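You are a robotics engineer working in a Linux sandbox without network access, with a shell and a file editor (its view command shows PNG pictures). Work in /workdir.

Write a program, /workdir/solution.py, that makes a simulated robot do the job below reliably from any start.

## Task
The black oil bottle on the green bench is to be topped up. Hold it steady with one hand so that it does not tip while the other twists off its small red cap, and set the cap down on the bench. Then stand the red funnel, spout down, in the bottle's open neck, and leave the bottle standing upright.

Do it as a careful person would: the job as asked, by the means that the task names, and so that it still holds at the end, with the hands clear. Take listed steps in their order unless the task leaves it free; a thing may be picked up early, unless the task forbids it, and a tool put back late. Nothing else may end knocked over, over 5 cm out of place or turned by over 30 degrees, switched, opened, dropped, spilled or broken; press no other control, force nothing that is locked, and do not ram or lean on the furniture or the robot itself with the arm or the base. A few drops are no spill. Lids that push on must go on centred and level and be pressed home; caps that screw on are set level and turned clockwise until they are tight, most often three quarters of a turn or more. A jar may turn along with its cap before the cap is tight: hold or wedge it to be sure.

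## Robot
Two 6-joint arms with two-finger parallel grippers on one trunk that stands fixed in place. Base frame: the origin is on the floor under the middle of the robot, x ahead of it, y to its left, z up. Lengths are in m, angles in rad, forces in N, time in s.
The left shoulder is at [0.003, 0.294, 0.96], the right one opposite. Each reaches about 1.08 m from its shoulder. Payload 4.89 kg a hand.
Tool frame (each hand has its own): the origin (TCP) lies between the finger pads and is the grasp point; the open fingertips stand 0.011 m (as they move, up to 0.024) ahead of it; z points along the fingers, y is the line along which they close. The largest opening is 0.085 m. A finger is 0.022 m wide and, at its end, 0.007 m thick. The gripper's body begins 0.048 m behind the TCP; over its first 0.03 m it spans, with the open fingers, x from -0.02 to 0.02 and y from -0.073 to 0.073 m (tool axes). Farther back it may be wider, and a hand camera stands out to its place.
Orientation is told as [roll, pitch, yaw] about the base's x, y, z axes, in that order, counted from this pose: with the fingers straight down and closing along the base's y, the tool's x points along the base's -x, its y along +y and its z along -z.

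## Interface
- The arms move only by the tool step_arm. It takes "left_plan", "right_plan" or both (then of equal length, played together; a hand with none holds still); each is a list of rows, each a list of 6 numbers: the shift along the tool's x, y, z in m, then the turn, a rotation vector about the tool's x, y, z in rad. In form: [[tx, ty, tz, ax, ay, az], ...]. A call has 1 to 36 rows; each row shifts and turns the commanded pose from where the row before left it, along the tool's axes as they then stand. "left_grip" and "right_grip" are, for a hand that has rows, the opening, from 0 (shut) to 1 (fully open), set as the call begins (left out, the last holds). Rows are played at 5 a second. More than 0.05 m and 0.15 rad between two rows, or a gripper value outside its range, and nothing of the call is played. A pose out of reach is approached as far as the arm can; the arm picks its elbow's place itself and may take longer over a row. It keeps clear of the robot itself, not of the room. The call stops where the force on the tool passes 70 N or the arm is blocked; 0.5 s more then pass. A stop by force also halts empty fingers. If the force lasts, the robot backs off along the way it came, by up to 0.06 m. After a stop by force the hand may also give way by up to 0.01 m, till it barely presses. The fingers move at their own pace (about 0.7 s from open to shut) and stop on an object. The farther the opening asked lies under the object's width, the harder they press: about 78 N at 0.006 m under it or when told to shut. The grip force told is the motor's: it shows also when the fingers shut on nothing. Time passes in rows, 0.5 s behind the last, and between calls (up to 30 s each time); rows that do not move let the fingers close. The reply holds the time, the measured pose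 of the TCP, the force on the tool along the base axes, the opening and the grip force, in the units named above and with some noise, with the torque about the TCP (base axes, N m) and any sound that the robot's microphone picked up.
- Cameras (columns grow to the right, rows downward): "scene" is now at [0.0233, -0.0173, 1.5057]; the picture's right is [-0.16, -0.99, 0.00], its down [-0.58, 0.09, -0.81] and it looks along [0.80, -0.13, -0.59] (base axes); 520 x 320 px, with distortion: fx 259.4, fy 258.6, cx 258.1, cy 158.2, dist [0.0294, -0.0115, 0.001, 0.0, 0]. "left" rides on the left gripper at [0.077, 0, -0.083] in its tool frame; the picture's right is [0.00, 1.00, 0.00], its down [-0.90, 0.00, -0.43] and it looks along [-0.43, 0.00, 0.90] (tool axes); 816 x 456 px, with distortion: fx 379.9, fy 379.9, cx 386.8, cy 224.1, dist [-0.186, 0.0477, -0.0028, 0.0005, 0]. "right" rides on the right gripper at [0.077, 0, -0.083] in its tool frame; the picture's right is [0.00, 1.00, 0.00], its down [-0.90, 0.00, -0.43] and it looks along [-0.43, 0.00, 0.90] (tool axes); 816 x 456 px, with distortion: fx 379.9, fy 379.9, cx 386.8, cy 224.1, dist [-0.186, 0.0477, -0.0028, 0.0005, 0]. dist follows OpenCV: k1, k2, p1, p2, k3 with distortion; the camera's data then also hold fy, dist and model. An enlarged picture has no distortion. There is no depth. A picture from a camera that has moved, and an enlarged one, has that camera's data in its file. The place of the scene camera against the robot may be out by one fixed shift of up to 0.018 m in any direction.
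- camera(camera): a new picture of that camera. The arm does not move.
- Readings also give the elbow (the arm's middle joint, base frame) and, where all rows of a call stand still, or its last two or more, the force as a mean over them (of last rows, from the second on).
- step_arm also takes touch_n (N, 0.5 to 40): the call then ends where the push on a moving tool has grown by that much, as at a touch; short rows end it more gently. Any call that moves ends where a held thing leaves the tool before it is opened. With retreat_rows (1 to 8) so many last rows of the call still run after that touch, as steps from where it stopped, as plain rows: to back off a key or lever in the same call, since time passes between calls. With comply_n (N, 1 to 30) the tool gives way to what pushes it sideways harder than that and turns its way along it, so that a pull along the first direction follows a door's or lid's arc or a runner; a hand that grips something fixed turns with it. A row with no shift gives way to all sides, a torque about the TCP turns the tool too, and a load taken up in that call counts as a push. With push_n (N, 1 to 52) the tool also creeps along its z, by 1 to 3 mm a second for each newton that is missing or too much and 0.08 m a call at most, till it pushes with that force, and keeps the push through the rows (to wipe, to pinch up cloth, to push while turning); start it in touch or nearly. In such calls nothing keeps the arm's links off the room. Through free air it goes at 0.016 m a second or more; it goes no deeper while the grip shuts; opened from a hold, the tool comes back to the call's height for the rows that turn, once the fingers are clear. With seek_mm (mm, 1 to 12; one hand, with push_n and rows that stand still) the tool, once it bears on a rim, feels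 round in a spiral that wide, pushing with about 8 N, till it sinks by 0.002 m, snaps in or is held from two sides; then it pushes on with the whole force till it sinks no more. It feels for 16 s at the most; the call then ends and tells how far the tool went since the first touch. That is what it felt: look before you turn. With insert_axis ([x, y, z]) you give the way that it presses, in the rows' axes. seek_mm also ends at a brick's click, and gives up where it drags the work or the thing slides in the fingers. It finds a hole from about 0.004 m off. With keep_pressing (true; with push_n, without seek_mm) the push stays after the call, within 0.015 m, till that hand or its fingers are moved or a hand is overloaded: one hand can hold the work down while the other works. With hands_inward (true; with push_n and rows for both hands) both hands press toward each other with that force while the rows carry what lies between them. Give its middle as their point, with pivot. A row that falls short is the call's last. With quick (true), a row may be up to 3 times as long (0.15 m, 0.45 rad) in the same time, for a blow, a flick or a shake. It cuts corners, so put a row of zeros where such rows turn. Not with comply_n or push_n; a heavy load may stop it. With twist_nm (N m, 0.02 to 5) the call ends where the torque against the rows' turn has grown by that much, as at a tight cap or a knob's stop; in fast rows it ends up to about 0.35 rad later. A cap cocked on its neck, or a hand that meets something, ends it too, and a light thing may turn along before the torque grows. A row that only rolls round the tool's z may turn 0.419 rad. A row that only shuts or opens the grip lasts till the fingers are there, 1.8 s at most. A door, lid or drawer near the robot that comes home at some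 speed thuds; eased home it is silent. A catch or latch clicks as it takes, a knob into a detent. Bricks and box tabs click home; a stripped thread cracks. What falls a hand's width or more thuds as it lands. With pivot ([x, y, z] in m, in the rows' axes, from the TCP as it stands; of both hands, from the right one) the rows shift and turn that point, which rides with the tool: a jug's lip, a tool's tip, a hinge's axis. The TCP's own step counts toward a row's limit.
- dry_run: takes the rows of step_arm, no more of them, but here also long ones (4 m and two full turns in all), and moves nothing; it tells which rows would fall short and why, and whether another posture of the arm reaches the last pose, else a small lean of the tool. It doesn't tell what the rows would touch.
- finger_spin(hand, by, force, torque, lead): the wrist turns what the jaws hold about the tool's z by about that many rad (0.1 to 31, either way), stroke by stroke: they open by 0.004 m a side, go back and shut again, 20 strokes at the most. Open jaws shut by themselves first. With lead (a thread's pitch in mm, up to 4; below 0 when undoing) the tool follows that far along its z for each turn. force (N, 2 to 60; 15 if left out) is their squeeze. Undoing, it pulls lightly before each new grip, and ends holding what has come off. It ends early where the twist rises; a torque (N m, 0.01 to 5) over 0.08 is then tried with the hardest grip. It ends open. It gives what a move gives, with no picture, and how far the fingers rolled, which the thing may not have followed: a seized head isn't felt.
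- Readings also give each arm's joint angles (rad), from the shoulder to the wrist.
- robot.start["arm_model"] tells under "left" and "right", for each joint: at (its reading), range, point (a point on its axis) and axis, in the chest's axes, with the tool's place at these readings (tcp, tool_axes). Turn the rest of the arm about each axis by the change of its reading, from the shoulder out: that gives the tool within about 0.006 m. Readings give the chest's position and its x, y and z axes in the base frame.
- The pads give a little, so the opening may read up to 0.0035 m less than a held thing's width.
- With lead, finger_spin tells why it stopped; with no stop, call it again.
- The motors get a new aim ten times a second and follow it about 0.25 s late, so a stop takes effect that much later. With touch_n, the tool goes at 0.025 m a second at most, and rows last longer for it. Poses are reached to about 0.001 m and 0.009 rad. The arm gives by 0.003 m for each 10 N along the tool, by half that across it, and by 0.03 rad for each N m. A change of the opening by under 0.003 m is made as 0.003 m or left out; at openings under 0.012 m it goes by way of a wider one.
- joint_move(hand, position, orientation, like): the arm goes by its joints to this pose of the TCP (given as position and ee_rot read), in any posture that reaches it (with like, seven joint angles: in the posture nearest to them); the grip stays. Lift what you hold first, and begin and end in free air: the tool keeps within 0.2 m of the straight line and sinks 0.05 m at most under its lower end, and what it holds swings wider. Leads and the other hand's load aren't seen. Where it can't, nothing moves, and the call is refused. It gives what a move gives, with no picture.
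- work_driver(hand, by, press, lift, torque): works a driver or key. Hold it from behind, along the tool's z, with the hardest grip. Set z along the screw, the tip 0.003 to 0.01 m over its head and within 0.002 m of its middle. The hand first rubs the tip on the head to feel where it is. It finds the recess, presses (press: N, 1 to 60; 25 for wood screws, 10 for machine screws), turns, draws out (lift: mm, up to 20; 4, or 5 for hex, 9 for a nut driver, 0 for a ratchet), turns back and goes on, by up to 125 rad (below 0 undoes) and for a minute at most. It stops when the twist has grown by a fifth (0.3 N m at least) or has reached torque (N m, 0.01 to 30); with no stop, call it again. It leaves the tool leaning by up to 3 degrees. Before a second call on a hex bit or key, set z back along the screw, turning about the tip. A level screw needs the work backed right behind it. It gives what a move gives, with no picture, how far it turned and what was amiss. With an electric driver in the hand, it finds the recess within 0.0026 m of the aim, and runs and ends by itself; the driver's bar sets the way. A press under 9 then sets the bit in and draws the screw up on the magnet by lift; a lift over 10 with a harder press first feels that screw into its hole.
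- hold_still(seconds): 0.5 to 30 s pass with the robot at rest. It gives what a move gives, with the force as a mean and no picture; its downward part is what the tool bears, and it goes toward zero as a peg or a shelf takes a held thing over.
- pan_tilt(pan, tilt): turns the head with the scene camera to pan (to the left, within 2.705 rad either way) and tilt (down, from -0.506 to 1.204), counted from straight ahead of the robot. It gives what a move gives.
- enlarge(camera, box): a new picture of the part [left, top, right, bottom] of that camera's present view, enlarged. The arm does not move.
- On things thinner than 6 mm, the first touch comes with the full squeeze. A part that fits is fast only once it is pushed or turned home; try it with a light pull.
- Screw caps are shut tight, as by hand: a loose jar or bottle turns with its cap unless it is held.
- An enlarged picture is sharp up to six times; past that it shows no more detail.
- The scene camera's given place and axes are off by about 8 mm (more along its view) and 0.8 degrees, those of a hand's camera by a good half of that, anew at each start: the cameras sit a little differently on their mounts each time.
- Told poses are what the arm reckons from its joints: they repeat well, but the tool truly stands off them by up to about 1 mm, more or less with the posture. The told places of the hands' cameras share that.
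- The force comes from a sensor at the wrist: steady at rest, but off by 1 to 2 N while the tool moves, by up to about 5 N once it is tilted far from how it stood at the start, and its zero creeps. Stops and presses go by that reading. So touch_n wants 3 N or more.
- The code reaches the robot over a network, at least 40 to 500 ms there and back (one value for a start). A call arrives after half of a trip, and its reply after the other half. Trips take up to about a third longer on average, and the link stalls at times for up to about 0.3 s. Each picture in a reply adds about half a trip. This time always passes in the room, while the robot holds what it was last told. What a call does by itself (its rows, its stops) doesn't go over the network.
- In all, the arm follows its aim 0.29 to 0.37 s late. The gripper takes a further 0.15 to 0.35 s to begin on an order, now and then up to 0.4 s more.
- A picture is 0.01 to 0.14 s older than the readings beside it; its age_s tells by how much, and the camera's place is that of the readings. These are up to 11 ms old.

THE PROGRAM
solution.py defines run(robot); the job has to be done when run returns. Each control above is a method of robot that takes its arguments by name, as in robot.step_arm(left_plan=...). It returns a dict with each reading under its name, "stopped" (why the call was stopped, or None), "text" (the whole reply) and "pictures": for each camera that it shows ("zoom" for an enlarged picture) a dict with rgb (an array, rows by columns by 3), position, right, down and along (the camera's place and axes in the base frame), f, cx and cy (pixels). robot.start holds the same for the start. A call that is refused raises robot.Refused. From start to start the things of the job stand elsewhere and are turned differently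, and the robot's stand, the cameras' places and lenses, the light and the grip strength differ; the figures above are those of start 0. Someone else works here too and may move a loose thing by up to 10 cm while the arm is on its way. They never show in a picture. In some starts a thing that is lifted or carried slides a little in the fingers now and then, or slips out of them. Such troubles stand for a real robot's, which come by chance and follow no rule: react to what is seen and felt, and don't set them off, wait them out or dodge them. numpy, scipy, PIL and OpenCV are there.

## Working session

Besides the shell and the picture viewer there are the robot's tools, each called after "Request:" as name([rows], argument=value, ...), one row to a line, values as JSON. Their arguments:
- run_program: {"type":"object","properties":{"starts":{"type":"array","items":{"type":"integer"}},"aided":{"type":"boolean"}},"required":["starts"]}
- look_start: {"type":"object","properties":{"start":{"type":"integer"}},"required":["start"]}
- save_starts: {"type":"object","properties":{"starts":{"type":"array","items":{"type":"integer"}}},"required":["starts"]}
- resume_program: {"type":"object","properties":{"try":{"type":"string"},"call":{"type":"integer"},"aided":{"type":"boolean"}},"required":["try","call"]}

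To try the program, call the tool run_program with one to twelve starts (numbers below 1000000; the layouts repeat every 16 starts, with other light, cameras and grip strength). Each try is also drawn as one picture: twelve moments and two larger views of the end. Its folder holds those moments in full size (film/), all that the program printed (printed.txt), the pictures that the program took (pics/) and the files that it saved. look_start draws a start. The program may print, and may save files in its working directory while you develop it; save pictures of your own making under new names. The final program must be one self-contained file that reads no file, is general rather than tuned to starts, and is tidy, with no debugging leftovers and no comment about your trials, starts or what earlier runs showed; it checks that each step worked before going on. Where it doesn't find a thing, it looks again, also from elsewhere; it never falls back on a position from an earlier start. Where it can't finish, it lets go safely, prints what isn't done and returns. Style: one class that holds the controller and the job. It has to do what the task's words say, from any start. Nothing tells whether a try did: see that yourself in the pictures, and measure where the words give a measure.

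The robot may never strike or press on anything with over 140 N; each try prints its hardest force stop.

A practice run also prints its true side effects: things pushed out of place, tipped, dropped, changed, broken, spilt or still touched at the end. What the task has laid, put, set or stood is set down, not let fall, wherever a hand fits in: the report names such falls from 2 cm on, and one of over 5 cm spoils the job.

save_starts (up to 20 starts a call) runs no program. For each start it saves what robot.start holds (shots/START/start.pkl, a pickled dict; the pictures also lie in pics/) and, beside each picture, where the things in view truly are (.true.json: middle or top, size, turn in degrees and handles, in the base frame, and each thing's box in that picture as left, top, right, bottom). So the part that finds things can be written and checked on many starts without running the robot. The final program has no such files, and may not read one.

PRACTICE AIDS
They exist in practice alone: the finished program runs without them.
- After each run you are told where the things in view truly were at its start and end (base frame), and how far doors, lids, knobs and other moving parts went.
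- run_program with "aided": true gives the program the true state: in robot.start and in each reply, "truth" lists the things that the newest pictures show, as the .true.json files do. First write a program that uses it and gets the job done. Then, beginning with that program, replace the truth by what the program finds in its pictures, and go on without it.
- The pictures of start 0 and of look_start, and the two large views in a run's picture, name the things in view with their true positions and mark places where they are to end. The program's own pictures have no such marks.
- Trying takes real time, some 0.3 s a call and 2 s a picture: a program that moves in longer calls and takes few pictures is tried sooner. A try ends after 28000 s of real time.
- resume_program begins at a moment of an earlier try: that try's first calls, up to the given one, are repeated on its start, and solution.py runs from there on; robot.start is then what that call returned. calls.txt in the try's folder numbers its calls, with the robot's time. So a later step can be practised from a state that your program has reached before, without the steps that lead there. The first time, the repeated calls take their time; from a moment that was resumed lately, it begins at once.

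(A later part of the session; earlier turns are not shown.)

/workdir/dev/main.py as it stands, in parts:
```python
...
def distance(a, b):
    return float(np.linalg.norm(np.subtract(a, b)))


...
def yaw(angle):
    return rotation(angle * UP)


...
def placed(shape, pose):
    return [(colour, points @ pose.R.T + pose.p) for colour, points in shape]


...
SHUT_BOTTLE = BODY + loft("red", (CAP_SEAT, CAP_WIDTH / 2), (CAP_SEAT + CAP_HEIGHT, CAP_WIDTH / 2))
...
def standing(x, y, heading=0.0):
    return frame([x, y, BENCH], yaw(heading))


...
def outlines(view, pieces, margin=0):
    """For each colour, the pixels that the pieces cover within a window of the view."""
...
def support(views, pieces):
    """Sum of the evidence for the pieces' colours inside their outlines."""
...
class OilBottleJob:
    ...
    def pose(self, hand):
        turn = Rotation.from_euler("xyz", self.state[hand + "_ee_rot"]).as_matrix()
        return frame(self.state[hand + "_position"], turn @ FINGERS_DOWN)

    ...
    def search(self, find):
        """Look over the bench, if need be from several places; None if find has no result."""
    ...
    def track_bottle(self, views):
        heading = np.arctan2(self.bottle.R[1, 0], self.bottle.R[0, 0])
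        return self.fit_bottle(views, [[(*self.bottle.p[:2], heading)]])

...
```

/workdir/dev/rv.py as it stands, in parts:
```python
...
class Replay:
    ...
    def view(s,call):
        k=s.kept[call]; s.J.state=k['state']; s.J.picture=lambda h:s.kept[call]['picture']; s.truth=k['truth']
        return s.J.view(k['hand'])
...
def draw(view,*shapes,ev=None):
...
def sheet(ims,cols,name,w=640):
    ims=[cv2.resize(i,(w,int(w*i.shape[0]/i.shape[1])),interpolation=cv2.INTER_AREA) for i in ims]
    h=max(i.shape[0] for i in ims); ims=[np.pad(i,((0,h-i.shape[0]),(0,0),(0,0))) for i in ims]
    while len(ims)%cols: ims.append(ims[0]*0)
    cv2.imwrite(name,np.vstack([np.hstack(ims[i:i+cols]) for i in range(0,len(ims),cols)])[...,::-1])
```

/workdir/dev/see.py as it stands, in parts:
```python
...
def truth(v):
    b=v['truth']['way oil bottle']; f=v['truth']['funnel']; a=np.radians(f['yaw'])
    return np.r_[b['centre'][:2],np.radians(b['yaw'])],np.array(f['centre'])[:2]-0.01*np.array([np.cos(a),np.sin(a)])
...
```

```bash
cd /workdir && awk 'length > 100 {print FILENAME": "FNR": "length}' dev/main.py; cat dev/summ.py; python3 dev/summ.py 033; grep -h "close_in -> False" -B1 runs/033_start*/log.txt | grep -v "^--" | cut -c1-140
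```

```text
dev/main.py: 755: 101
dev/main.py: 908: 101
import sys,re,glob
for d in sorted(glob.glob(f'runs/{sys.argv[1]}_*'),key=lambda d:int(d.split('start')[1])):
    L=open(d+'/log.txt').read().splitlines(); T='\n'.join(L)
    def cs(name): 
        v=[float(x) for x in re.findall(name+r' -> \[.*?c=([\d.]+)',T)]; return f"{min(v):.2f}" if v else '-'
    ev=[]
    for l in L:
        n=l.split()[0]
        if 'close_in -> False' in l: ev.append(f'moved@{n}')
        if 'left the tool' in l: ev.append(f'DROP@{n}')
        if 'insert_funnel -> False' in l: ev.append(f'noinsert@{n}')
        if 'spout_is_in_neck -> False' in l: ev.append(f'miss@{n}')
        if 'RAISED' in l: ev.append(f'RAISED@{n}')
        if 'out of reach' in l: ev.append(f'reach@{n}')
        if 'refuses' in l: ev.append(f'dry@{n}')
        if re.search(r'(find|track)_\w+ -> (None|False)',l): ev.append(l.split()[2]+f'None@{n}')
        if 'carry_bottle -> False' in l: ev.append(f'carryF@{n}')
        if 'grasp -> False' in l: ev.append(f'graspF@{n}')
        if 'finger_spin' in l and 'come off' not in l: ev.append(f'spin@{n}')
        if re.search(r'travel -> False',l): ev.append(f'travelF@{n}')
    cap=re.findall(r'track_cap -> (\[.*?\]) ([\d.]+)',T); drop=re.findall(r'SHORT left by \[.*?([\d.]+) *\] rot',T)
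    fin=re.findall(r'find_funnel -> \[.*?\] c=[\d.]+/([\d.]+)',T)
    print(d.split('_')[1],'b',cs('find_bottle'),cs('track_bottle'),'f',cs('track_funnel'),'seat',fin[-1] if fin else '-','cap',cap[-1][1] if cap else '-',drop[-1:],'carry',T.count('carry_bottle ->'),' '.join(ev))
start100 b 0.66 0.63 f 0.90 seat 0.96 cap 0.96 ['20.6'] carry 1 
start101 b 0.57 0.64 f 0.89 seat 0.97 cap 0.93 ['20.2'] carry 1 
start102 b 0.66 0.69 f 0.78 seat 0.94 cap 0.93 ['20.1'] carry 0 
start103 b 0.71 0.57 f 0.87 seat 0.97 cap 0.93 ['19.9'] carry 1 moved@44 moved@59 moved@74
start104 b 0.56 0.69 f 0.84 seat 0.93 cap 0.94 ['20.8'] carry 1 
start105 b 0.56 0.73 f 0.88 seat 0.92 cap 0.94 ['24.1'] carry 1 DROP@40 travelF@40 noinsert@92 DROP@94 travelF@94
start106 b 0.57 0.50 f 0.86 seat 0.96 cap 0.94 ['19.5'] carry 1 moved@44
start107 b 0.66 0.72 f 0.94 seat 0.97 cap 0.93 ['20.7'] carry 1 moved@59
start108 b 0.65 0.64 f 0.86 seat 0.96 cap 0.93 ['20.2'] carry 1 moved@44
start109 b 0.68 0.67 f 0.80 seat 0.93 cap 0.85 ['23.8'] carry 1 DROP@40 travelF@40 moved@78 noinsert@103 DROP@107 travelF@107
start110 b 0.50 0.68 f 0.87 seat 0.92 cap 0.94 ['20.7'] carry 1 moved@76
start111 b 0.53 0.64 f 0.77 seat 0.92 cap 0.94 ['20.3'] carry 0 
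 44   49.2    track_bottle -> [0.788 0.249 0.85 ] c=0.64/0.76
 44   49.2   close_in -> False
 59   64.8    track_bottle -> [0.79  0.248 0.85 ] c=0.57/0.77
 59   64.8   close_in -> False
 74   80.3    track_bottle -> [0.79  0.249 0.85 ] c=0.65/0.76
 74   80.3   close_in -> False
 44   53.3    track_bottle -> [0.776 0.061 0.85 ] c=0.50/0.73
 44   53.3   close_in -> False
 59  101.9    track_funnel -> [ 0.792 -0.318  0.85 ] c=0.95/0.98
 59  101.9   close_in -> False
 44   52.4    track_bottle -> [0.787 0.095 0.85 ] c=0.64/0.86
 44   52.4   close_in -> False
 78  122.0    track_funnel -> [ 0.893 -0.166  0.85 ] c=0.80/0.93
 78  122.0   close_in -> False
 76  118.5    track_funnel -> [ 0.815 -0.172  0.85 ] c=0.95/0.98
 76  118.5   close_in -> False
```

```bash
cd /workdir && for d in runs/033_start*; do echo $d $(grep -m1 "plan_bottle" $d/log.txt | sed 's/.*->//') $(grep "find_bottle" $d/log.txt | tail -1 | sed 's/.*->//') $(grep -m1 "find_funnel" $d/log.txt | sed 's/.*->//') $(grep -A1 "turn_over \[" $d/log.txt | grep -m1 plan_put | sed 's/.*->//'); done
```

```text
runs/033_start100 (left [-0.03 0. 0.118] hd 0 dip 40, (-0.080, 0.000, -0.220)) [0.73 0.341 0.85 ] c=0.66/0.67 [ 0.744 -0.113 0.85 ] c=0.90/0.94 [ 0.759 -0.113 0.94 ] hd 15 dip 6
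runs/033_start101 (left [ 0.03 -0. 0.118] hd 180 dip 40, (-0.090, 0.000, -0.880)) [0.772 0.299 0.85 ] c=0.61/0.61 [ 0.796 -0.054 0.85 ] c=0.91/0.94 [ 0.787 -0.052 0.94 ] hd 15 dip 6
runs/033_start102 (right [-0.02 0. 0.1 ] hd 0 dip -0, None) [0.778 0.224 0.85 ] c=0.66/0.66 [ 0.837 -0.173 0.85 ] c=0.89/0.92 [ 0.831 -0.171 0.939] hd 8 dip 5
runs/033_start103 (left [ 0.03 -0. 0.118] hd 180 dip 40, (-0.080, -0.100, 0.000)) [0.792 0.265 0.85 ] c=0.71/0.73 [ 0.836 -0.225 0.85 ] c=0.91/0.95 [ 0.827 -0.226 0.941] hd 8 dip 6
runs/033_start104 (right [-0.02 0. 0.1 ] hd 0 dip -0, (-0.010, 0.180, 0.220)) [0.818 0.181 0.85 ] c=0.56/0.56 [ 0.89 -0.295 0.85 ] c=0.88/0.91 [ 0.886 -0.294 0.94 ] hd -0 dip 5
runs/033_start105 (right [-0.02 0. 0.1 ] hd 0 dip -0, (-0.020, 0.080, 0.440)) [0.822 0.201 0.85 ] c=0.56/0.57 [ 0.904 -0.251 0.85 ] c=0.85/0.91 [ 0.898 -0.252 0.939] hd 0 dip 5
runs/033_start106 (left [ 0.03 -0. 0.118] hd 180 dip 40, (-0.020, 0.000, -0.660)) [0.771 0.07 0.85 ] c=0.58/0.59 [ 0.964 -0.052 0.85 ] c=0.88/0.94 [ 0.956 -0.054 0.941] hd 22 dip 5
runs/033_start107 (right [ 0.02 -0. 0.1 ] hd 180 dip -0, (-0.010, 0.040, 0.000)) [0.798 0.126 0.85 ] c=0.66/0.67 [ 0.799 -0.26 0.85 ] c=0.91/0.94 [ 0.803 -0.332 0.94 ] hd -0 dip 6
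runs/033_start108 (left [ 0.03 -0. 0.118] hd 180 dip 40, (-0.080, 0.040, 0.440)) [0.789 0.105 0.85 ] c=0.65/0.68 [ 0.818 -0.067 0.85 ] c=0.89/0.91 [ 0.81 -0.07 0.94] hd 15 dip 6
runs/033_start109 (right [-0.02 0. 0.1 ] hd 0 dip -0, (-0.050, 0.040, 0.000)) [0.785 0.088 0.85 ] c=0.68/0.68 [ 0.904 -0.213 0.85 ] c=0.86/0.92 [ 0.878 -0.119 0.94 ] hd 15 dip 6
runs/033_start110 (left [-0.03 0. 0.118] hd 0 dip 52, (0.030, -0.080, -0.220)) [0.815 0.231 0.85 ] c=0.51/0.52 [ 0.816 -0.119 0.85 ] c=0.92/0.94 [ 0.85 -0.199 0.94 ] hd 7 dip 6
runs/033_start111 (right [-0.02 0. 0.1 ] hd 0 dip -0, None) [0.772 0.307 0.85 ] c=0.57/0.61 [ 0.839 -0.288 0.85 ] c=0.81/0.87 [ 0.832 -0.288 0.94 ] hd 0 dip 6
```

```bash
cd /workdir && sed -n 7,100p runs/033_start103/log.txt | cut -c1-170; sed -n 1,60p dev/rv.py
```

```text
  8   12.4   calibrate -> left [ 2.385 -1.573 -0.832]
  9   12.4   calibrate -> right [-3.212  2.808  0.795]
  9   12.4   survey
 11   12.4    find_bottle -> [0.879 0.367 0.85 ] c=0.74/0.79
 11   12.4    find_funnel -> [ 0.836 -0.225  0.85 ] c=0.91/0.95
 11   12.4  hold_bottle
 11   12.4   set_posture right -1
 11   12.4   plan_bottle -> (left [ 0.03  -0.     0.118] hd 180 dip 40, (-0.080, -0.100, 0.000))
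 11   12.4   close_in left [ 0.03  -0.     0.118] hd 180 dip 40 .. [0.879 0.367 0.85 ] hd 0 dip -90
 13   18.5    travel -> True left [0.757 0.325 1.052] hd 19 dip 40 q [0.04 0.34 0.   1.85 3.02 1.85 0.24]
 15   18.5    track_bottle -> [0.881 0.368 0.85 ] c=0.76/0.82
 18   20.2    track_bottle -> [0.878 0.367 0.85 ] c=0.72/0.79
 21   21.8    track_bottle -> [0.878 0.366 0.85 ] c=0.90/0.94
 22   23.1   close_in -> True
 23   24.4   . step_arm left grip 61 [0.849 0.357 0.967] gap 0.0612 0.1 F [2.2, 1.3, -0.5]  
 24   26.0   . step_arm left grip 47 [0.849 0.357 0.968] gap 0.0548 60.4 F [0.0, 0.7, -0.6]  
 24   26.0   carry_bottle left (-0.080, -0.100, 0.000)
 27   31.4     . step_arm left  [0.768 0.256 0.973] gap 0.0548 59.5 F [2.4, 1.1, -6.0] stopped in row 5 (left hand): the force on the tool changed by as much as was asked
 27   31.4    follow -> SHORT left by [-0.4 -0.6  9.4] rot 0.01
 27   31.4   carry_bottle -> True
 28   32.7   . step_arm left grip 68 [0.768 0.256 0.973] gap 0.068 0.0 F [2.3, 0.8, -0.6]  
 29   34.2   . step_arm left grip 85 [0.768 0.256 0.973] gap 0.0847 0.1 F [2.2, 0.9, -1.1]  
 30   36.3   survey
 32   39.6    travel -> True left [0.552 0.24  1.351] hd -6 dip 68 q [ 0.09 -0.09  0.    1.25  1.54  1.57 -0.  ]
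 34   39.6    find_bottle -> [0.792 0.266 0.85 ] c=0.71/0.76
 34   39.6    find_funnel -> [ 0.835 -0.225  0.85 ] c=0.91/0.95
 34   39.6   plan_bottle -> (right [-0.02  0.    0.1 ] hd 0 dip -0, None)
 34   39.6   close_in right [-0.02  0.    0.1 ] hd 0 dip -0 .. [0.792 0.266 0.85 ] hd 0 dip -90
 36   45.9    travel -> True right [0.649 0.22  0.95 ] hd 18 dip -0 q [ 0.81  0.84  0.    1.24  0.51 -2.07  0.  ]
 38   45.9    track_bottle -> [0.795 0.264 0.85 ] c=0.76/0.81
 41   47.5    track_bottle -> [0.793 0.264 0.85 ] c=0.78/0.81
 44   49.2    track_bottle -> [0.788 0.249 0.85 ] c=0.64/0.76
 44   49.2   close_in -> False
 45   51.5   survey
 47   55.1    travel -> True right [ 0.488 -0.246  1.294] hd 6 dip 27 q [ 0.08 -0.25  0.    1.51 -0.78 -1.55 -0.01]
 49   55.1    find_bottle -> [0.793 0.265 0.85 ] c=0.72/0.76
 49   55.1    find_funnel -> [ 0.836 -0.225  0.85 ] c=0.91/0.95
 49   55.1   plan_bottle -> (right [-0.02  0.    0.1 ] hd 0 dip -0, None)
 49   55.1   close_in right [-0.02  0.    0.1 ] hd 0 dip -0 .. [0.793 0.265 0.85 ] hd 0 dip -90
 51   61.4    travel -> True right [0.65 0.22 0.95] hd 18 dip -0 q [ 0.8   0.84  0.    1.24  0.51 -2.07  0.  ]
 53   61.4    track_bottle -> [0.794 0.265 0.85 ] c=0.77/0.81
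 56   63.1    track_bottle -> [0.793 0.264 0.85 ] c=0.78/0.81
 59   64.8    track_bottle -> [0.79  0.248 0.85 ] c=0.57/0.77
 59   64.8   close_in -> False
 60   67.1   survey
 62   70.7    travel -> True right [ 0.488 -0.246  1.294] hd 6 dip 27 q [ 0.08 -0.24  0.    1.5  -0.79 -1.55 -0.01]
 64   70.7    find_bottle -> [0.792 0.265 0.85 ] c=0.72/0.77
 64   70.7    find_funnel -> [ 0.835 -0.225  0.85 ] c=0.91/0.95
 64   70.7   plan_bottle -> (right [-0.02  0.    0.1 ] hd 0 dip -0, None)
 64   70.7   close_in right [-0.02  0.    0.1 ] hd 0 dip -0 .. [0.792 0.265 0.85 ] hd 0 dip -90
 66   77.0    travel -> True right [0.649 0.22  0.95 ] hd 18 dip -0 q [ 0.8   0.84  0.    1.24  0.52 -2.07 -0.  ]
 68   77.0    track_bottle -> [0.794 0.265 0.85 ] c=0.76/0.81
 71   78.6    track_bottle -> [0.793 0.263 0.85 ] c=0.78/0.81
 74   80.3    track_bottle -> [0.79  0.249 0.85 ] c=0.65/0.76
 74   80.3   close_in -> False
 75   82.6   survey
 77   86.3    travel -> True right [ 0.488 -0.246  1.294] hd 6 dip 27 q [ 0.08 -0.25  0.    1.51 -0.78 -1.55 -0.  ]
 79   86.3    find_bottle -> [0.792 0.265 0.85 ] c=0.72/0.77
 79   86.3    find_funnel -> [ 0.835 -0.225  0.85 ] c=0.91/0.95
 79   86.3   plan_bottle -> (right [ 0.02 -0.    0.1 ] hd 180 dip -0, None)
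 79   86.3   close_in right [ 0.02 -0.    0.1 ] hd 180 dip -0 .. [0.792 0.265 0.85 ] hd 0 dip -90
 81   92.5    travel -> True right [0.649 0.22  0.95 ] hd 17 dip -0 q [ 0.8   0.84  0.    1.24  0.52 -2.08 -0.  ]
 83   92.5    track_bottle -> [0.795 0.265 0.85 ] c=0.76/0.81
 86   94.2    track_bottle -> [0.793 0.264 0.85 ] c=0.77/0.80
 89   95.9    track_bottle -> [0.789 0.264 0.85 ] c=0.66/0.76
 90   97.2   close_in -> True
 91   98.8   . step_arm right grip 61 [0.771 0.258 0.95 ] gap 0.0612 0.0 F [-1.6, 0.5, -0.7]  
 92  101.0   . step_arm right grip 47 [0.77  0.259 0.95 ] gap 0.0552 61.6 F [-2.3, 0.9, -0.7]  
 92  101.0  twist_cap_off
 94  104.3   travel -> True left [0.789 0.264 1.117] hd -12 dip 90 q [ 0.03  0.61  0.    0.83  1.44  1.57 -0.18]
 95  104.3   centre_on_cap -> [0.792 0.265 0.85 ] 
 96  106.9    . step_arm left  [0.793 0.265 1.074] gap 0.0847 0.0 F [0.0, -0.7, 0.4]  
 97  106.9   centre_on_cap -> [0.792 0.265 0.85 ] 
 98  108.0    . step_arm left  [0.792 0.265 1.075] gap 0.0847 0.1 F [0.2, -0.2, 0.3]  
 99  133.7   . finger_spin left  [0.792 0.265 1.083] gap 0.0387 64.8 F [0.0, -0.7, -0.5] it has come off its thread and is still held 
100  135.8    . step_arm left  [0.792 0.265 1.118] gap 0.0387 65.2 F [0.1, -0.5, -0.6]  
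100  135.8  set_cap_down
100  135.8   put_down left
100  135.8    plan_put_down -> [0.812 0.425 0.872] hd 92 dip 90
102  139.3    travel -> True left [0.812 0.425 0.917] hd 92 dip 90 q [-0.18  0.69  0.    1.22  1.91  1.57  2.4 ]
103  142.7     . step_arm left  [0.813 0.425 0.872] gap 0.0387 64.4 F [0.6, -0.5, 0.2] stopped in row 14 (left hand): the force on the tool changed by as much as was aske
103  142.7    follow -> SHORT left by [ 0.2 -0.  19.9] rot 0.00
104  144.0    . step_arm left grip 47 [0.813 0.425 0.872] gap 0.0473 0.1 F [0.6, -0.2, 0.1]  
105  145.5    . step_arm left grip 85 [0.813 0.425 0.872] gap 0.0851 0.0 F [0.6, -0.8, 0.3]  
106  147.5   put_down -> True
107  148.8   . step_arm right grip 85 [0.769 0.259 0.95 ] gap 0.0851 0.0 F [-2.1, 0.5, -0.8]  
109  150.8   track_cap -> [0.813 0.425 0.85 ] 0.93 
109  150.8  seat_funnel
109  150.8   survey
111  154.5    travel -> True right [ 0.488 -0.246  1.294] hd 6 dip 27 q [ 0.09 -0.24  0.    1.49 -0.79 -1.56 -0.  ]
113  159.8    travel -> True left [0.552 0.24  1.351] hd -6 dip 68 q [ 0.09 -0.08  0.    1.25  1.54  1.57 -0.  ]
115  159.8    find_bottle -> [0.792 0.265 0.85 ] c=0.75/0.77
115  159.8    find_funnel -> [ 0.835 -0.226  0.85 ] c=0.91/0.95
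115  159.8   set_posture right -1
# replay helpers: rebuild views from runs/NNN/views.pkl and draw outlines
import sys,pickle; sys.path.insert(0,'dev')
from main import *
np.set_printoptions(precision=3,suppress=True,linewidth=170)
class Fake:
    start={}
class Replay:
    def __init__(s,run):
        d=pickle.load(open(f'runs/{run}/views.pkl','rb')); s.kept={k['call']:k for k in d['kept']}
        s.J=OilBottleJob(Fake()); s.J.mount=d['mount']
    def view(s,call):
        k=s.kept[call]; s.J.state=k['state']; s.J.picture=lambda h:s.kept[call]['picture']; s.truth=k['truth']
        return s.J.view(k['hand'])
    def feed(s,*calls):
        # the next looks of the job return these pictures
        s.J.state=s.kept[calls[0]]['state']; by={s.kept[c]['hand']:s.kept[c]['picture'] for c in calls}; s.J.picture=lambda h:by[h]
        s.truth={}
        for c in calls: s.truth.update(s.kept[c]['truth'])
def draw(view,*shapes,ev=None):
    im=np.clip(view.rgb,0,255).astype(np.uint8).copy()
    if ev:
        e=view.evidence[ev]; im=np.dstack([np.clip(e,0,1)*255,np.clip(-e,0,1)*255,(view.seen==0)*120]).astype(np.uint8)
    else: im[view.seen==0]=(im[view.seen==0]*.6+np.array([0,0,100])).astype(np.uint8)
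    for i,sh in enumerate(shapes):
        m=np.zeros(view.seen.shape,np.uint8)
        for _,p in sh: fill(m,project(view,p),1)
        cv2.drawContours(im,cv2.findContours(m,cv2.RETR_LIST,cv2.CHAIN_APPROX_NONE)[0],-1,[(255,255,0),(0,255,255),(255,0,255)][i%3],1)
    return im
def sheet(ims,cols,name,w=640):
    ims=[cv2.resize(i,(w,int(w*i.shape[0]/i.shape[1])),interpolation=cv2.INTER_AREA) for i in ims]
    h=max(i.shape[0] for i in ims); ims=[np.pad(i,((0,h-i.shape[0]),(0,0),(0,0))) for i in ims]
    while len(ims)%cols: ims.append(ims[0]*0)
    cv2.imwrite(name,np.vstack([np.hstack(ims[i:i+cols]) for i in range(0,len(ims),cols)])[...,::-1])
```

```bash
cd /workdir && for s in 106 108; do echo == $s; grep -E "find_bottle|track_bottle|plan_bottle|close_in ->|centre_on" runs/033_start$s/log.txt | cut -c1-150 | head -20; done
```

```text
== 106
 11   12.7    find_bottle -> [0.791 0.068 0.85 ] c=0.62/0.66
 11   12.7   plan_bottle -> (left [ 0.03  -0.     0.118] hd 180 dip 40, (-0.020, 0.000, -0.660))
 15   18.9    track_bottle -> [0.789 0.068 0.85 ] c=0.74/0.83
 18   20.8    track_bottle -> [0.79  0.069 0.85 ] c=0.74/0.80
 21   22.7    track_bottle -> [0.79  0.072 0.85 ] c=0.68/0.71
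 22   24.2   close_in -> True
 34   44.2    find_bottle -> [0.77  0.069 0.85 ] c=0.57/0.64
 34   44.2   plan_bottle -> (right [-0.02  0.    0.1 ] hd 0 dip -0, None)
 38   49.5    track_bottle -> [0.77 0.07 0.85] c=0.65/0.73
 41   51.4    track_bottle -> [0.77  0.069 0.85 ] c=0.66/0.74
 44   53.3    track_bottle -> [0.776 0.061 0.85 ] c=0.50/0.73
 44   53.3   close_in -> False
 49   59.4    find_bottle -> [0.77  0.069 0.85 ] c=0.57/0.64
 49   59.4   plan_bottle -> (right [-0.02  0.    0.1 ] hd 0 dip -0, None)
 53   64.8    track_bottle -> [0.77  0.069 0.85 ] c=0.64/0.72
 56   66.7    track_bottle -> [0.77  0.069 0.85 ] c=0.66/0.75
 59   68.7    track_bottle -> [0.769 0.066 0.85 ] c=0.62/0.73
 60   70.2   close_in -> True
 65   76.7   centre_on_cap -> [0.77 0.07 0.85] 
 67   79.4   centre_on_cap -> [0.77 0.07 0.85] 
== 108
 11   12.9    find_bottle -> [0.866 0.068 0.85 ] c=0.68/0.71
 11   12.9   plan_bottle -> (left [ 0.03  -0.     0.118] hd 180 dip 40, (-0.080, 0.040, 0.440))
 15   19.4    track_bottle -> [0.871 0.071 0.85 ] c=0.73/0.86
 18   21.3    track_bottle -> [0.866 0.069 0.85 ] c=0.77/0.84
 21   23.3    track_bottle -> [0.867 0.07  0.85 ] c=0.86/0.91
 22   24.9   close_in -> True
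 34   42.6    find_bottle -> [0.787 0.108 0.85 ] c=0.69/0.71
 34   42.6   plan_bottle -> (right [-0.02  0.    0.1 ] hd 0 dip -0, None)
 38   48.4    track_bottle -> [0.789 0.106 0.85 ] c=0.80/0.88
 41   50.4    track_bottle -> [0.79  0.105 0.85 ] c=0.80/0.88
 44   52.4    track_bottle -> [0.787 0.095 0.85 ] c=0.64/0.86
 44   52.4   close_in -> False
 49   58.3    find_bottle -> [0.787 0.109 0.85 ] c=0.69/0.71
 49   58.3   plan_bottle -> (right [-0.02  0.    0.1 ] hd 0 dip -0, None)
 53   64.2    track_bottle -> [0.789 0.106 0.85 ] c=0.80/0.87
 56   66.1    track_bottle -> [0.79  0.106 0.85 ] c=0.80/0.88
 59   68.1    track_bottle -> [0.787 0.104 0.85 ] c=0.72/0.86
 60   69.7   close_in -> True
 65   76.0   centre_on_cap -> [0.79  0.105 0.85 ] 
 67   79.6   centre_on_cap -> [0.79  0.105 0.85 ] 
```

```bash
cd /workdir && cat > /tmp/a.py <<'E'
import sys; sys.path.insert(0,'dev')
from rv import *
ims=[]
for run,calls,true,got,hd in (('033_start103',(43,44),(.792,.265),(.788,.249),18),('033_start108',(43,44),(.79,.105),(.787,.095),None)):
    R=Replay(run)
    vs=[R.view(c) for c in calls]
    if hd is None:
        Rr=R.J.pose('right').R; hd=np.degrees(np.arctan2(Rr[1,2],Rr[0,2]))
    R.J.bottle=standing(*true,np.radians(hd))
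    t=R.J.bottle
    b=R.J.track_bottle(vs)
    print(run,b.p,np.degrees(np.arctan2(b.R[1,0],b.R[0,0])),hd,[ (support([v],placed(SHUT_BOTTLE,t)),support([v],placed(SHUT_BOTTLE,b))) for v in vs])
    for v in vs: ims.append(draw(v,placed(SHUT_BOTTLE,t),placed(SHUT_BOTTLE,b)))
    ims.append(draw(vs[1],placed(SHUT_BOTTLE,t),placed(SHUT_BOTTLE,b),ev='black'))
sheet(ims,3,'/tmp/s.png',600)
E
python3 /tmp/a.py
```

```text
033_start103 [0.789 0.249 0.85 ] -7.672937275432702 18 [(2314.8217119923793, 906.4919707598165), (97289.82409202457, 102354.20173575175)]
033_start108 [0.786 0.095 0.85 ] -4.532530404465953 10.794838724028809 [(2925.375215105908, 1939.1053963845688), (105916.26360283047, 110340.11021053078)]
```

View /tmp/s.png

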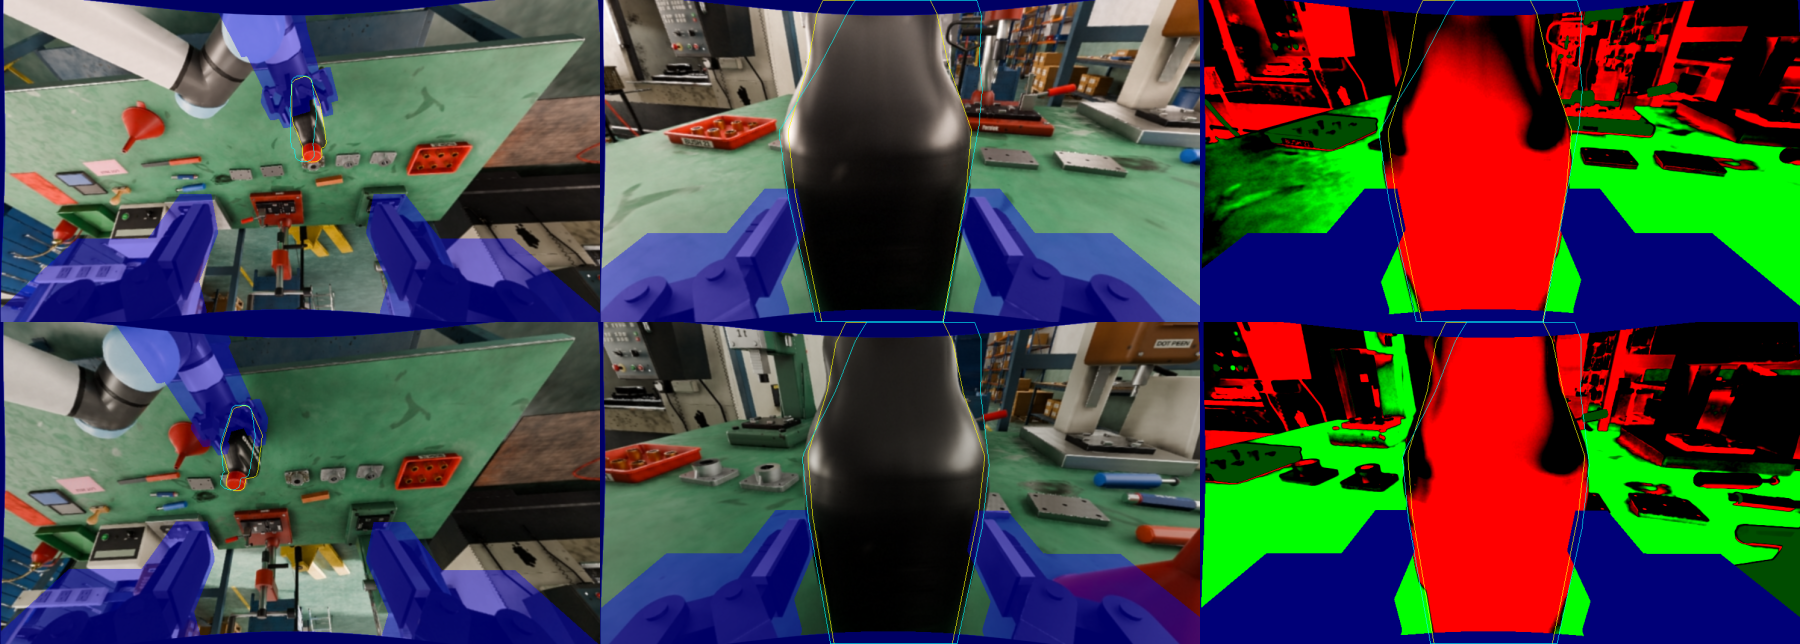

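```bash
cd /workdir && cat dev/t6.py | head -70; ls runs | sed 's/_start.*//' | uniq -c | tail -20; ls runs/023_start10
```

```text
# offline check of calibration, search and bench map with stored pictures
import sys,pickle,time; sys.path.insert(0,'dev')
from main import *
from PIL import Image
np.set_printoptions(precision=1,suppress=True,linewidth=150)
D=pickle.load(open('dev/data1.pkl','rb')); CAL=pickle.load(open('dev/cal.pkl','rb'))
def rpy(R): return Rotation.from_matrix(R@FINGERS_DOWN).as_euler('xyz')
class Fake:
    start={}
    def camera(s,camera):
        v=s.vs[camera]; o=OTHER[camera]
        return {'pictures':{camera:v},camera+'_position':v['P'],camera+'_ee_rot':rpy(v['R']),o+'_position':v['other'][0],o+'_ee_rot':rpy(v['other'][1]),'left_finger_gap':.0852,'right_finger_gap':.0852,
          'left_joint angles':[1]*7,'right_joint angles':[-1]*7}
ims=[]; out={}
for s in sorted(D):
    r=Fake(); r.vs={v['cam']:v for v in D[s] if v['tag']=='survey'}; J=OilBottleJob(r); t=time.time()
    for h in HANDS: J.calibrate(h,[[v for v in D[s] if v['cam']==h][0],J.picture(h)])
    t1=time.time(); views=J.look(*HANDS); J.bottle=b=J.find_bottle(views); J.funnel=f=J.find_funnel(views); J.map_bench(views); t2=time.time()
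    T=r.vs['left']['truth']; B=T['way oil bottle']; F=T['funnel']; a=np.radians(F['yaw'])
    others=max([0]+[q.contrast for q in [fit(views,FUNNEL,standing,[p],[.015,.015]) for p in likely_places(views,[('red',h) for h in(.02,.04,.06)],10)] if distance(q.p,f.p)>.03])
    print(s,*[(J.mount[h]*1e3-CAL[s,h][:3]) for h in HANDS],(b.p[:2]-B['centre'][:2])*1e3,round((np.degrees(np.arctan2(b.R[1,0],b.R[0,0]))-B['yaw']+90)%180-90,1),round(b.contrast,2),(f.p[:2]-F['centre'][:2]+.01*np.array([np.cos(a),np.sin(a)]))*1e3,round(f.contrast,2),round(others,2),[(v['R'].T@(v['position']-v['P'])*1e3-[77.3,0,-83.3]) for v in r.vs.values()] if s<36 else '')
    ims.append(np.clip(J.room*2500,0,215)[::-1,::-1]+40*(J.room>0)[::-1,::-1]); out[s]=(b,f,J.room)
pickle.dump(out,open('dev/scenes.pkl','wb'))
Image.fromarray(np.vstack([np.hstack(ims[k:k+5]) for k in range(0,20,5)]).astype(np.uint8)).save('pics/s.png')
     12 014
      1 015
      1 016
      1 017
      1 018
      1 019
      8 020
      1 021
      6 022
      6 023
      1 024
      1 025
      1 026
      1 027
      8 028
      6 029
      6 030
      6 031
      6 032
     12 033
calls.txt
film
film.png
log.txt
pics
printed.txt
solution.py
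views.pkl
```

```bash
cd /workdir && cat > dev/t9.py <<'E'
# offline: effect of weighting views by distance on the bottle fit
import sys,glob,re; sys.path.insert(0,'dev')
import main
from rv import *
def make(k):
    def support(views,pieces):
        total=0.0
        for view in views:
            masks,window=outlines(view,pieces)
            total+=view.w**k*sum(cv2.mean(view.evidence[c][window],m)[0]*cv2.countNonZero(m) for c,m in masks.items())
        return total
    return support
res={}
for d in sorted(glob.glob('runs/02[023]_*')+glob.glob('runs/033_*')):
    try: R=Replay(d[5:])
    except Exception: continue
    L=open(d+'/log.txt').read().splitlines(); stage=0; hand=None
    for i,l in enumerate(L):
        if ' close_in ' in l and '->' not in l: stage=0; hand=l.split()[3]
        m=re.match(r' *(\d+) .* (find|track)_bottle -> \[ *(\S+) +(\S+)',l)
        if 'twist_cap_off' in l: break
        if not m: continue
        c=int(m[1])
        if c not in R.kept or c-1 not in R.kept: continue
        vs=[R.view(c-1),R.view(c)]
        T=R.truth.get('way oil bottle')
        if m[2]=='track': stage+=1
        if T: true=np.array(T['centre'][:2]); hd=np.radians(T['yaw'])
        else:
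            rest='\n'.join(L[i:]); 
            if 'carry_bottle' in rest.split('twist_cap_off')[0]: continue
            true=np.array(re.findall(r'centre_on_cap -> \[ *(\S+) +(\S+)',rest)[1],float)
            hd=np.radians(float(re.search(r'travel -> True right .* hd (\S+)','\n'.join([x for x in L if 'dip -0' in x or 'dip 0' in x][::-1]))[1]))
        for v in vs: v.w=distance(v.origin,[*true,.97])
        for k in (0,1,2):
            main.support=make(k)
            R.J.bottle=standing(*(true+[.002,-.002]),hd+.03); R.J.measured_foot=None
            b=R.J.track_bottle(vs)
            if b is None: print('none',d,c,k); continue
            e=yaw(hd)[:2,:2].T@(b.p[:2]-true)*1e3
            res.setdefault(('survey' if m[2]=='find' else f'{hand}{stage}',k),[]).append([*e,(np.degrees(np.arctan2(b.R[1,0],b.R[0,0])-hd)+90)%180-90])
for key in sorted(res):
    a=np.array(res[key]); print(key,len(a),'rms',np.sqrt((a**2).mean(0)).round(1),'max',np.abs(a).max(0).round(1))
E
time python3 dev/t9.py
```

```text
none runs/023_start14 44 2
('left1', 0) 11 rms [2.1 1.9 3. ] max [5.  3.8 6.1]
('left1', 1) 11 rms [2.3 2.2 3.3] max [4.2 4.4 7. ]
('left1', 2) 11 rms [4.5 3.5 3.4] max [8.2 7.6 6.2]
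('left2', 0) 11 rms [1.7 1.6 2.2] max [4.  2.8 5. ]
('left2', 1) 11 rms [2.5 2.  3.3] max [4.8 4.3 9.4]
('left2', 2) 11 rms [4.  2.9 4.2] max [ 7.6  5.5 10.7]
('left3', 0) 11 rms [1.4 1.9 2.1] max [2.4 3.9 4.5]
('left3', 1) 11 rms [1.5 2.5 3.9] max [ 3.   6.1 11.1]
('left3', 2) 11 rms [3.6 2.6 3.8] max [ 7.   5.9 10.6]
('right1', 0) 33 rms [2.2 1.9 3.1] max [6.4 6.4 8.2]
('right1', 1) 33 rms [2.3 1.8 2.9] max [6.7 6.5 6.9]
('right1', 2) 33 rms [2.4 1.8 2.8] max [7.2 6.3 7.3]
('right2', 0) 33 rms [1.4 1.7 2.6] max [3.1 5.5 7.3]
('right2', 1) 33 rms [1.6 1.7 2.7] max [4.2 5.9 6.5]
('right2', 2) 33 rms [2.  1.9 2.8] max [6.  5.9 6.5]
('right3', 0) 33 rms [ 4.1  5.5 10.1] max [ 9.  14.7 26.4]
('right3', 1) 33 rms [2.9 2.  3.3] max [6.3 6.5 8. ]
('right3', 2) 32 rms [2.6 2.2 3.2] max [5.7 6.7 6. ]
('right4', 0) 20 rms [2.4 4.5 7.3] max [ 8.4 13.  22.4]
('right4', 1) 20 rms [1.8 1.7 2.3] max [4.  3.1 4.2]
('right4', 2) 20 rms [2.7 2.  2.4] max [5.6 4.3 4.8]
('survey', 0) 44 rms [3.3 3.4 3.1] max [10.4  8.9  8.9]
('survey', 1) 44 rms [3.4 3.6 2.9] max [10.2  9.3  8.4]
('survey', 2) 44 rms [3.8 3.8 2.9] max [10.2  9.7  8.4]
real	0m49.703s
user	0m48.086s
sys	0m1.615s
```

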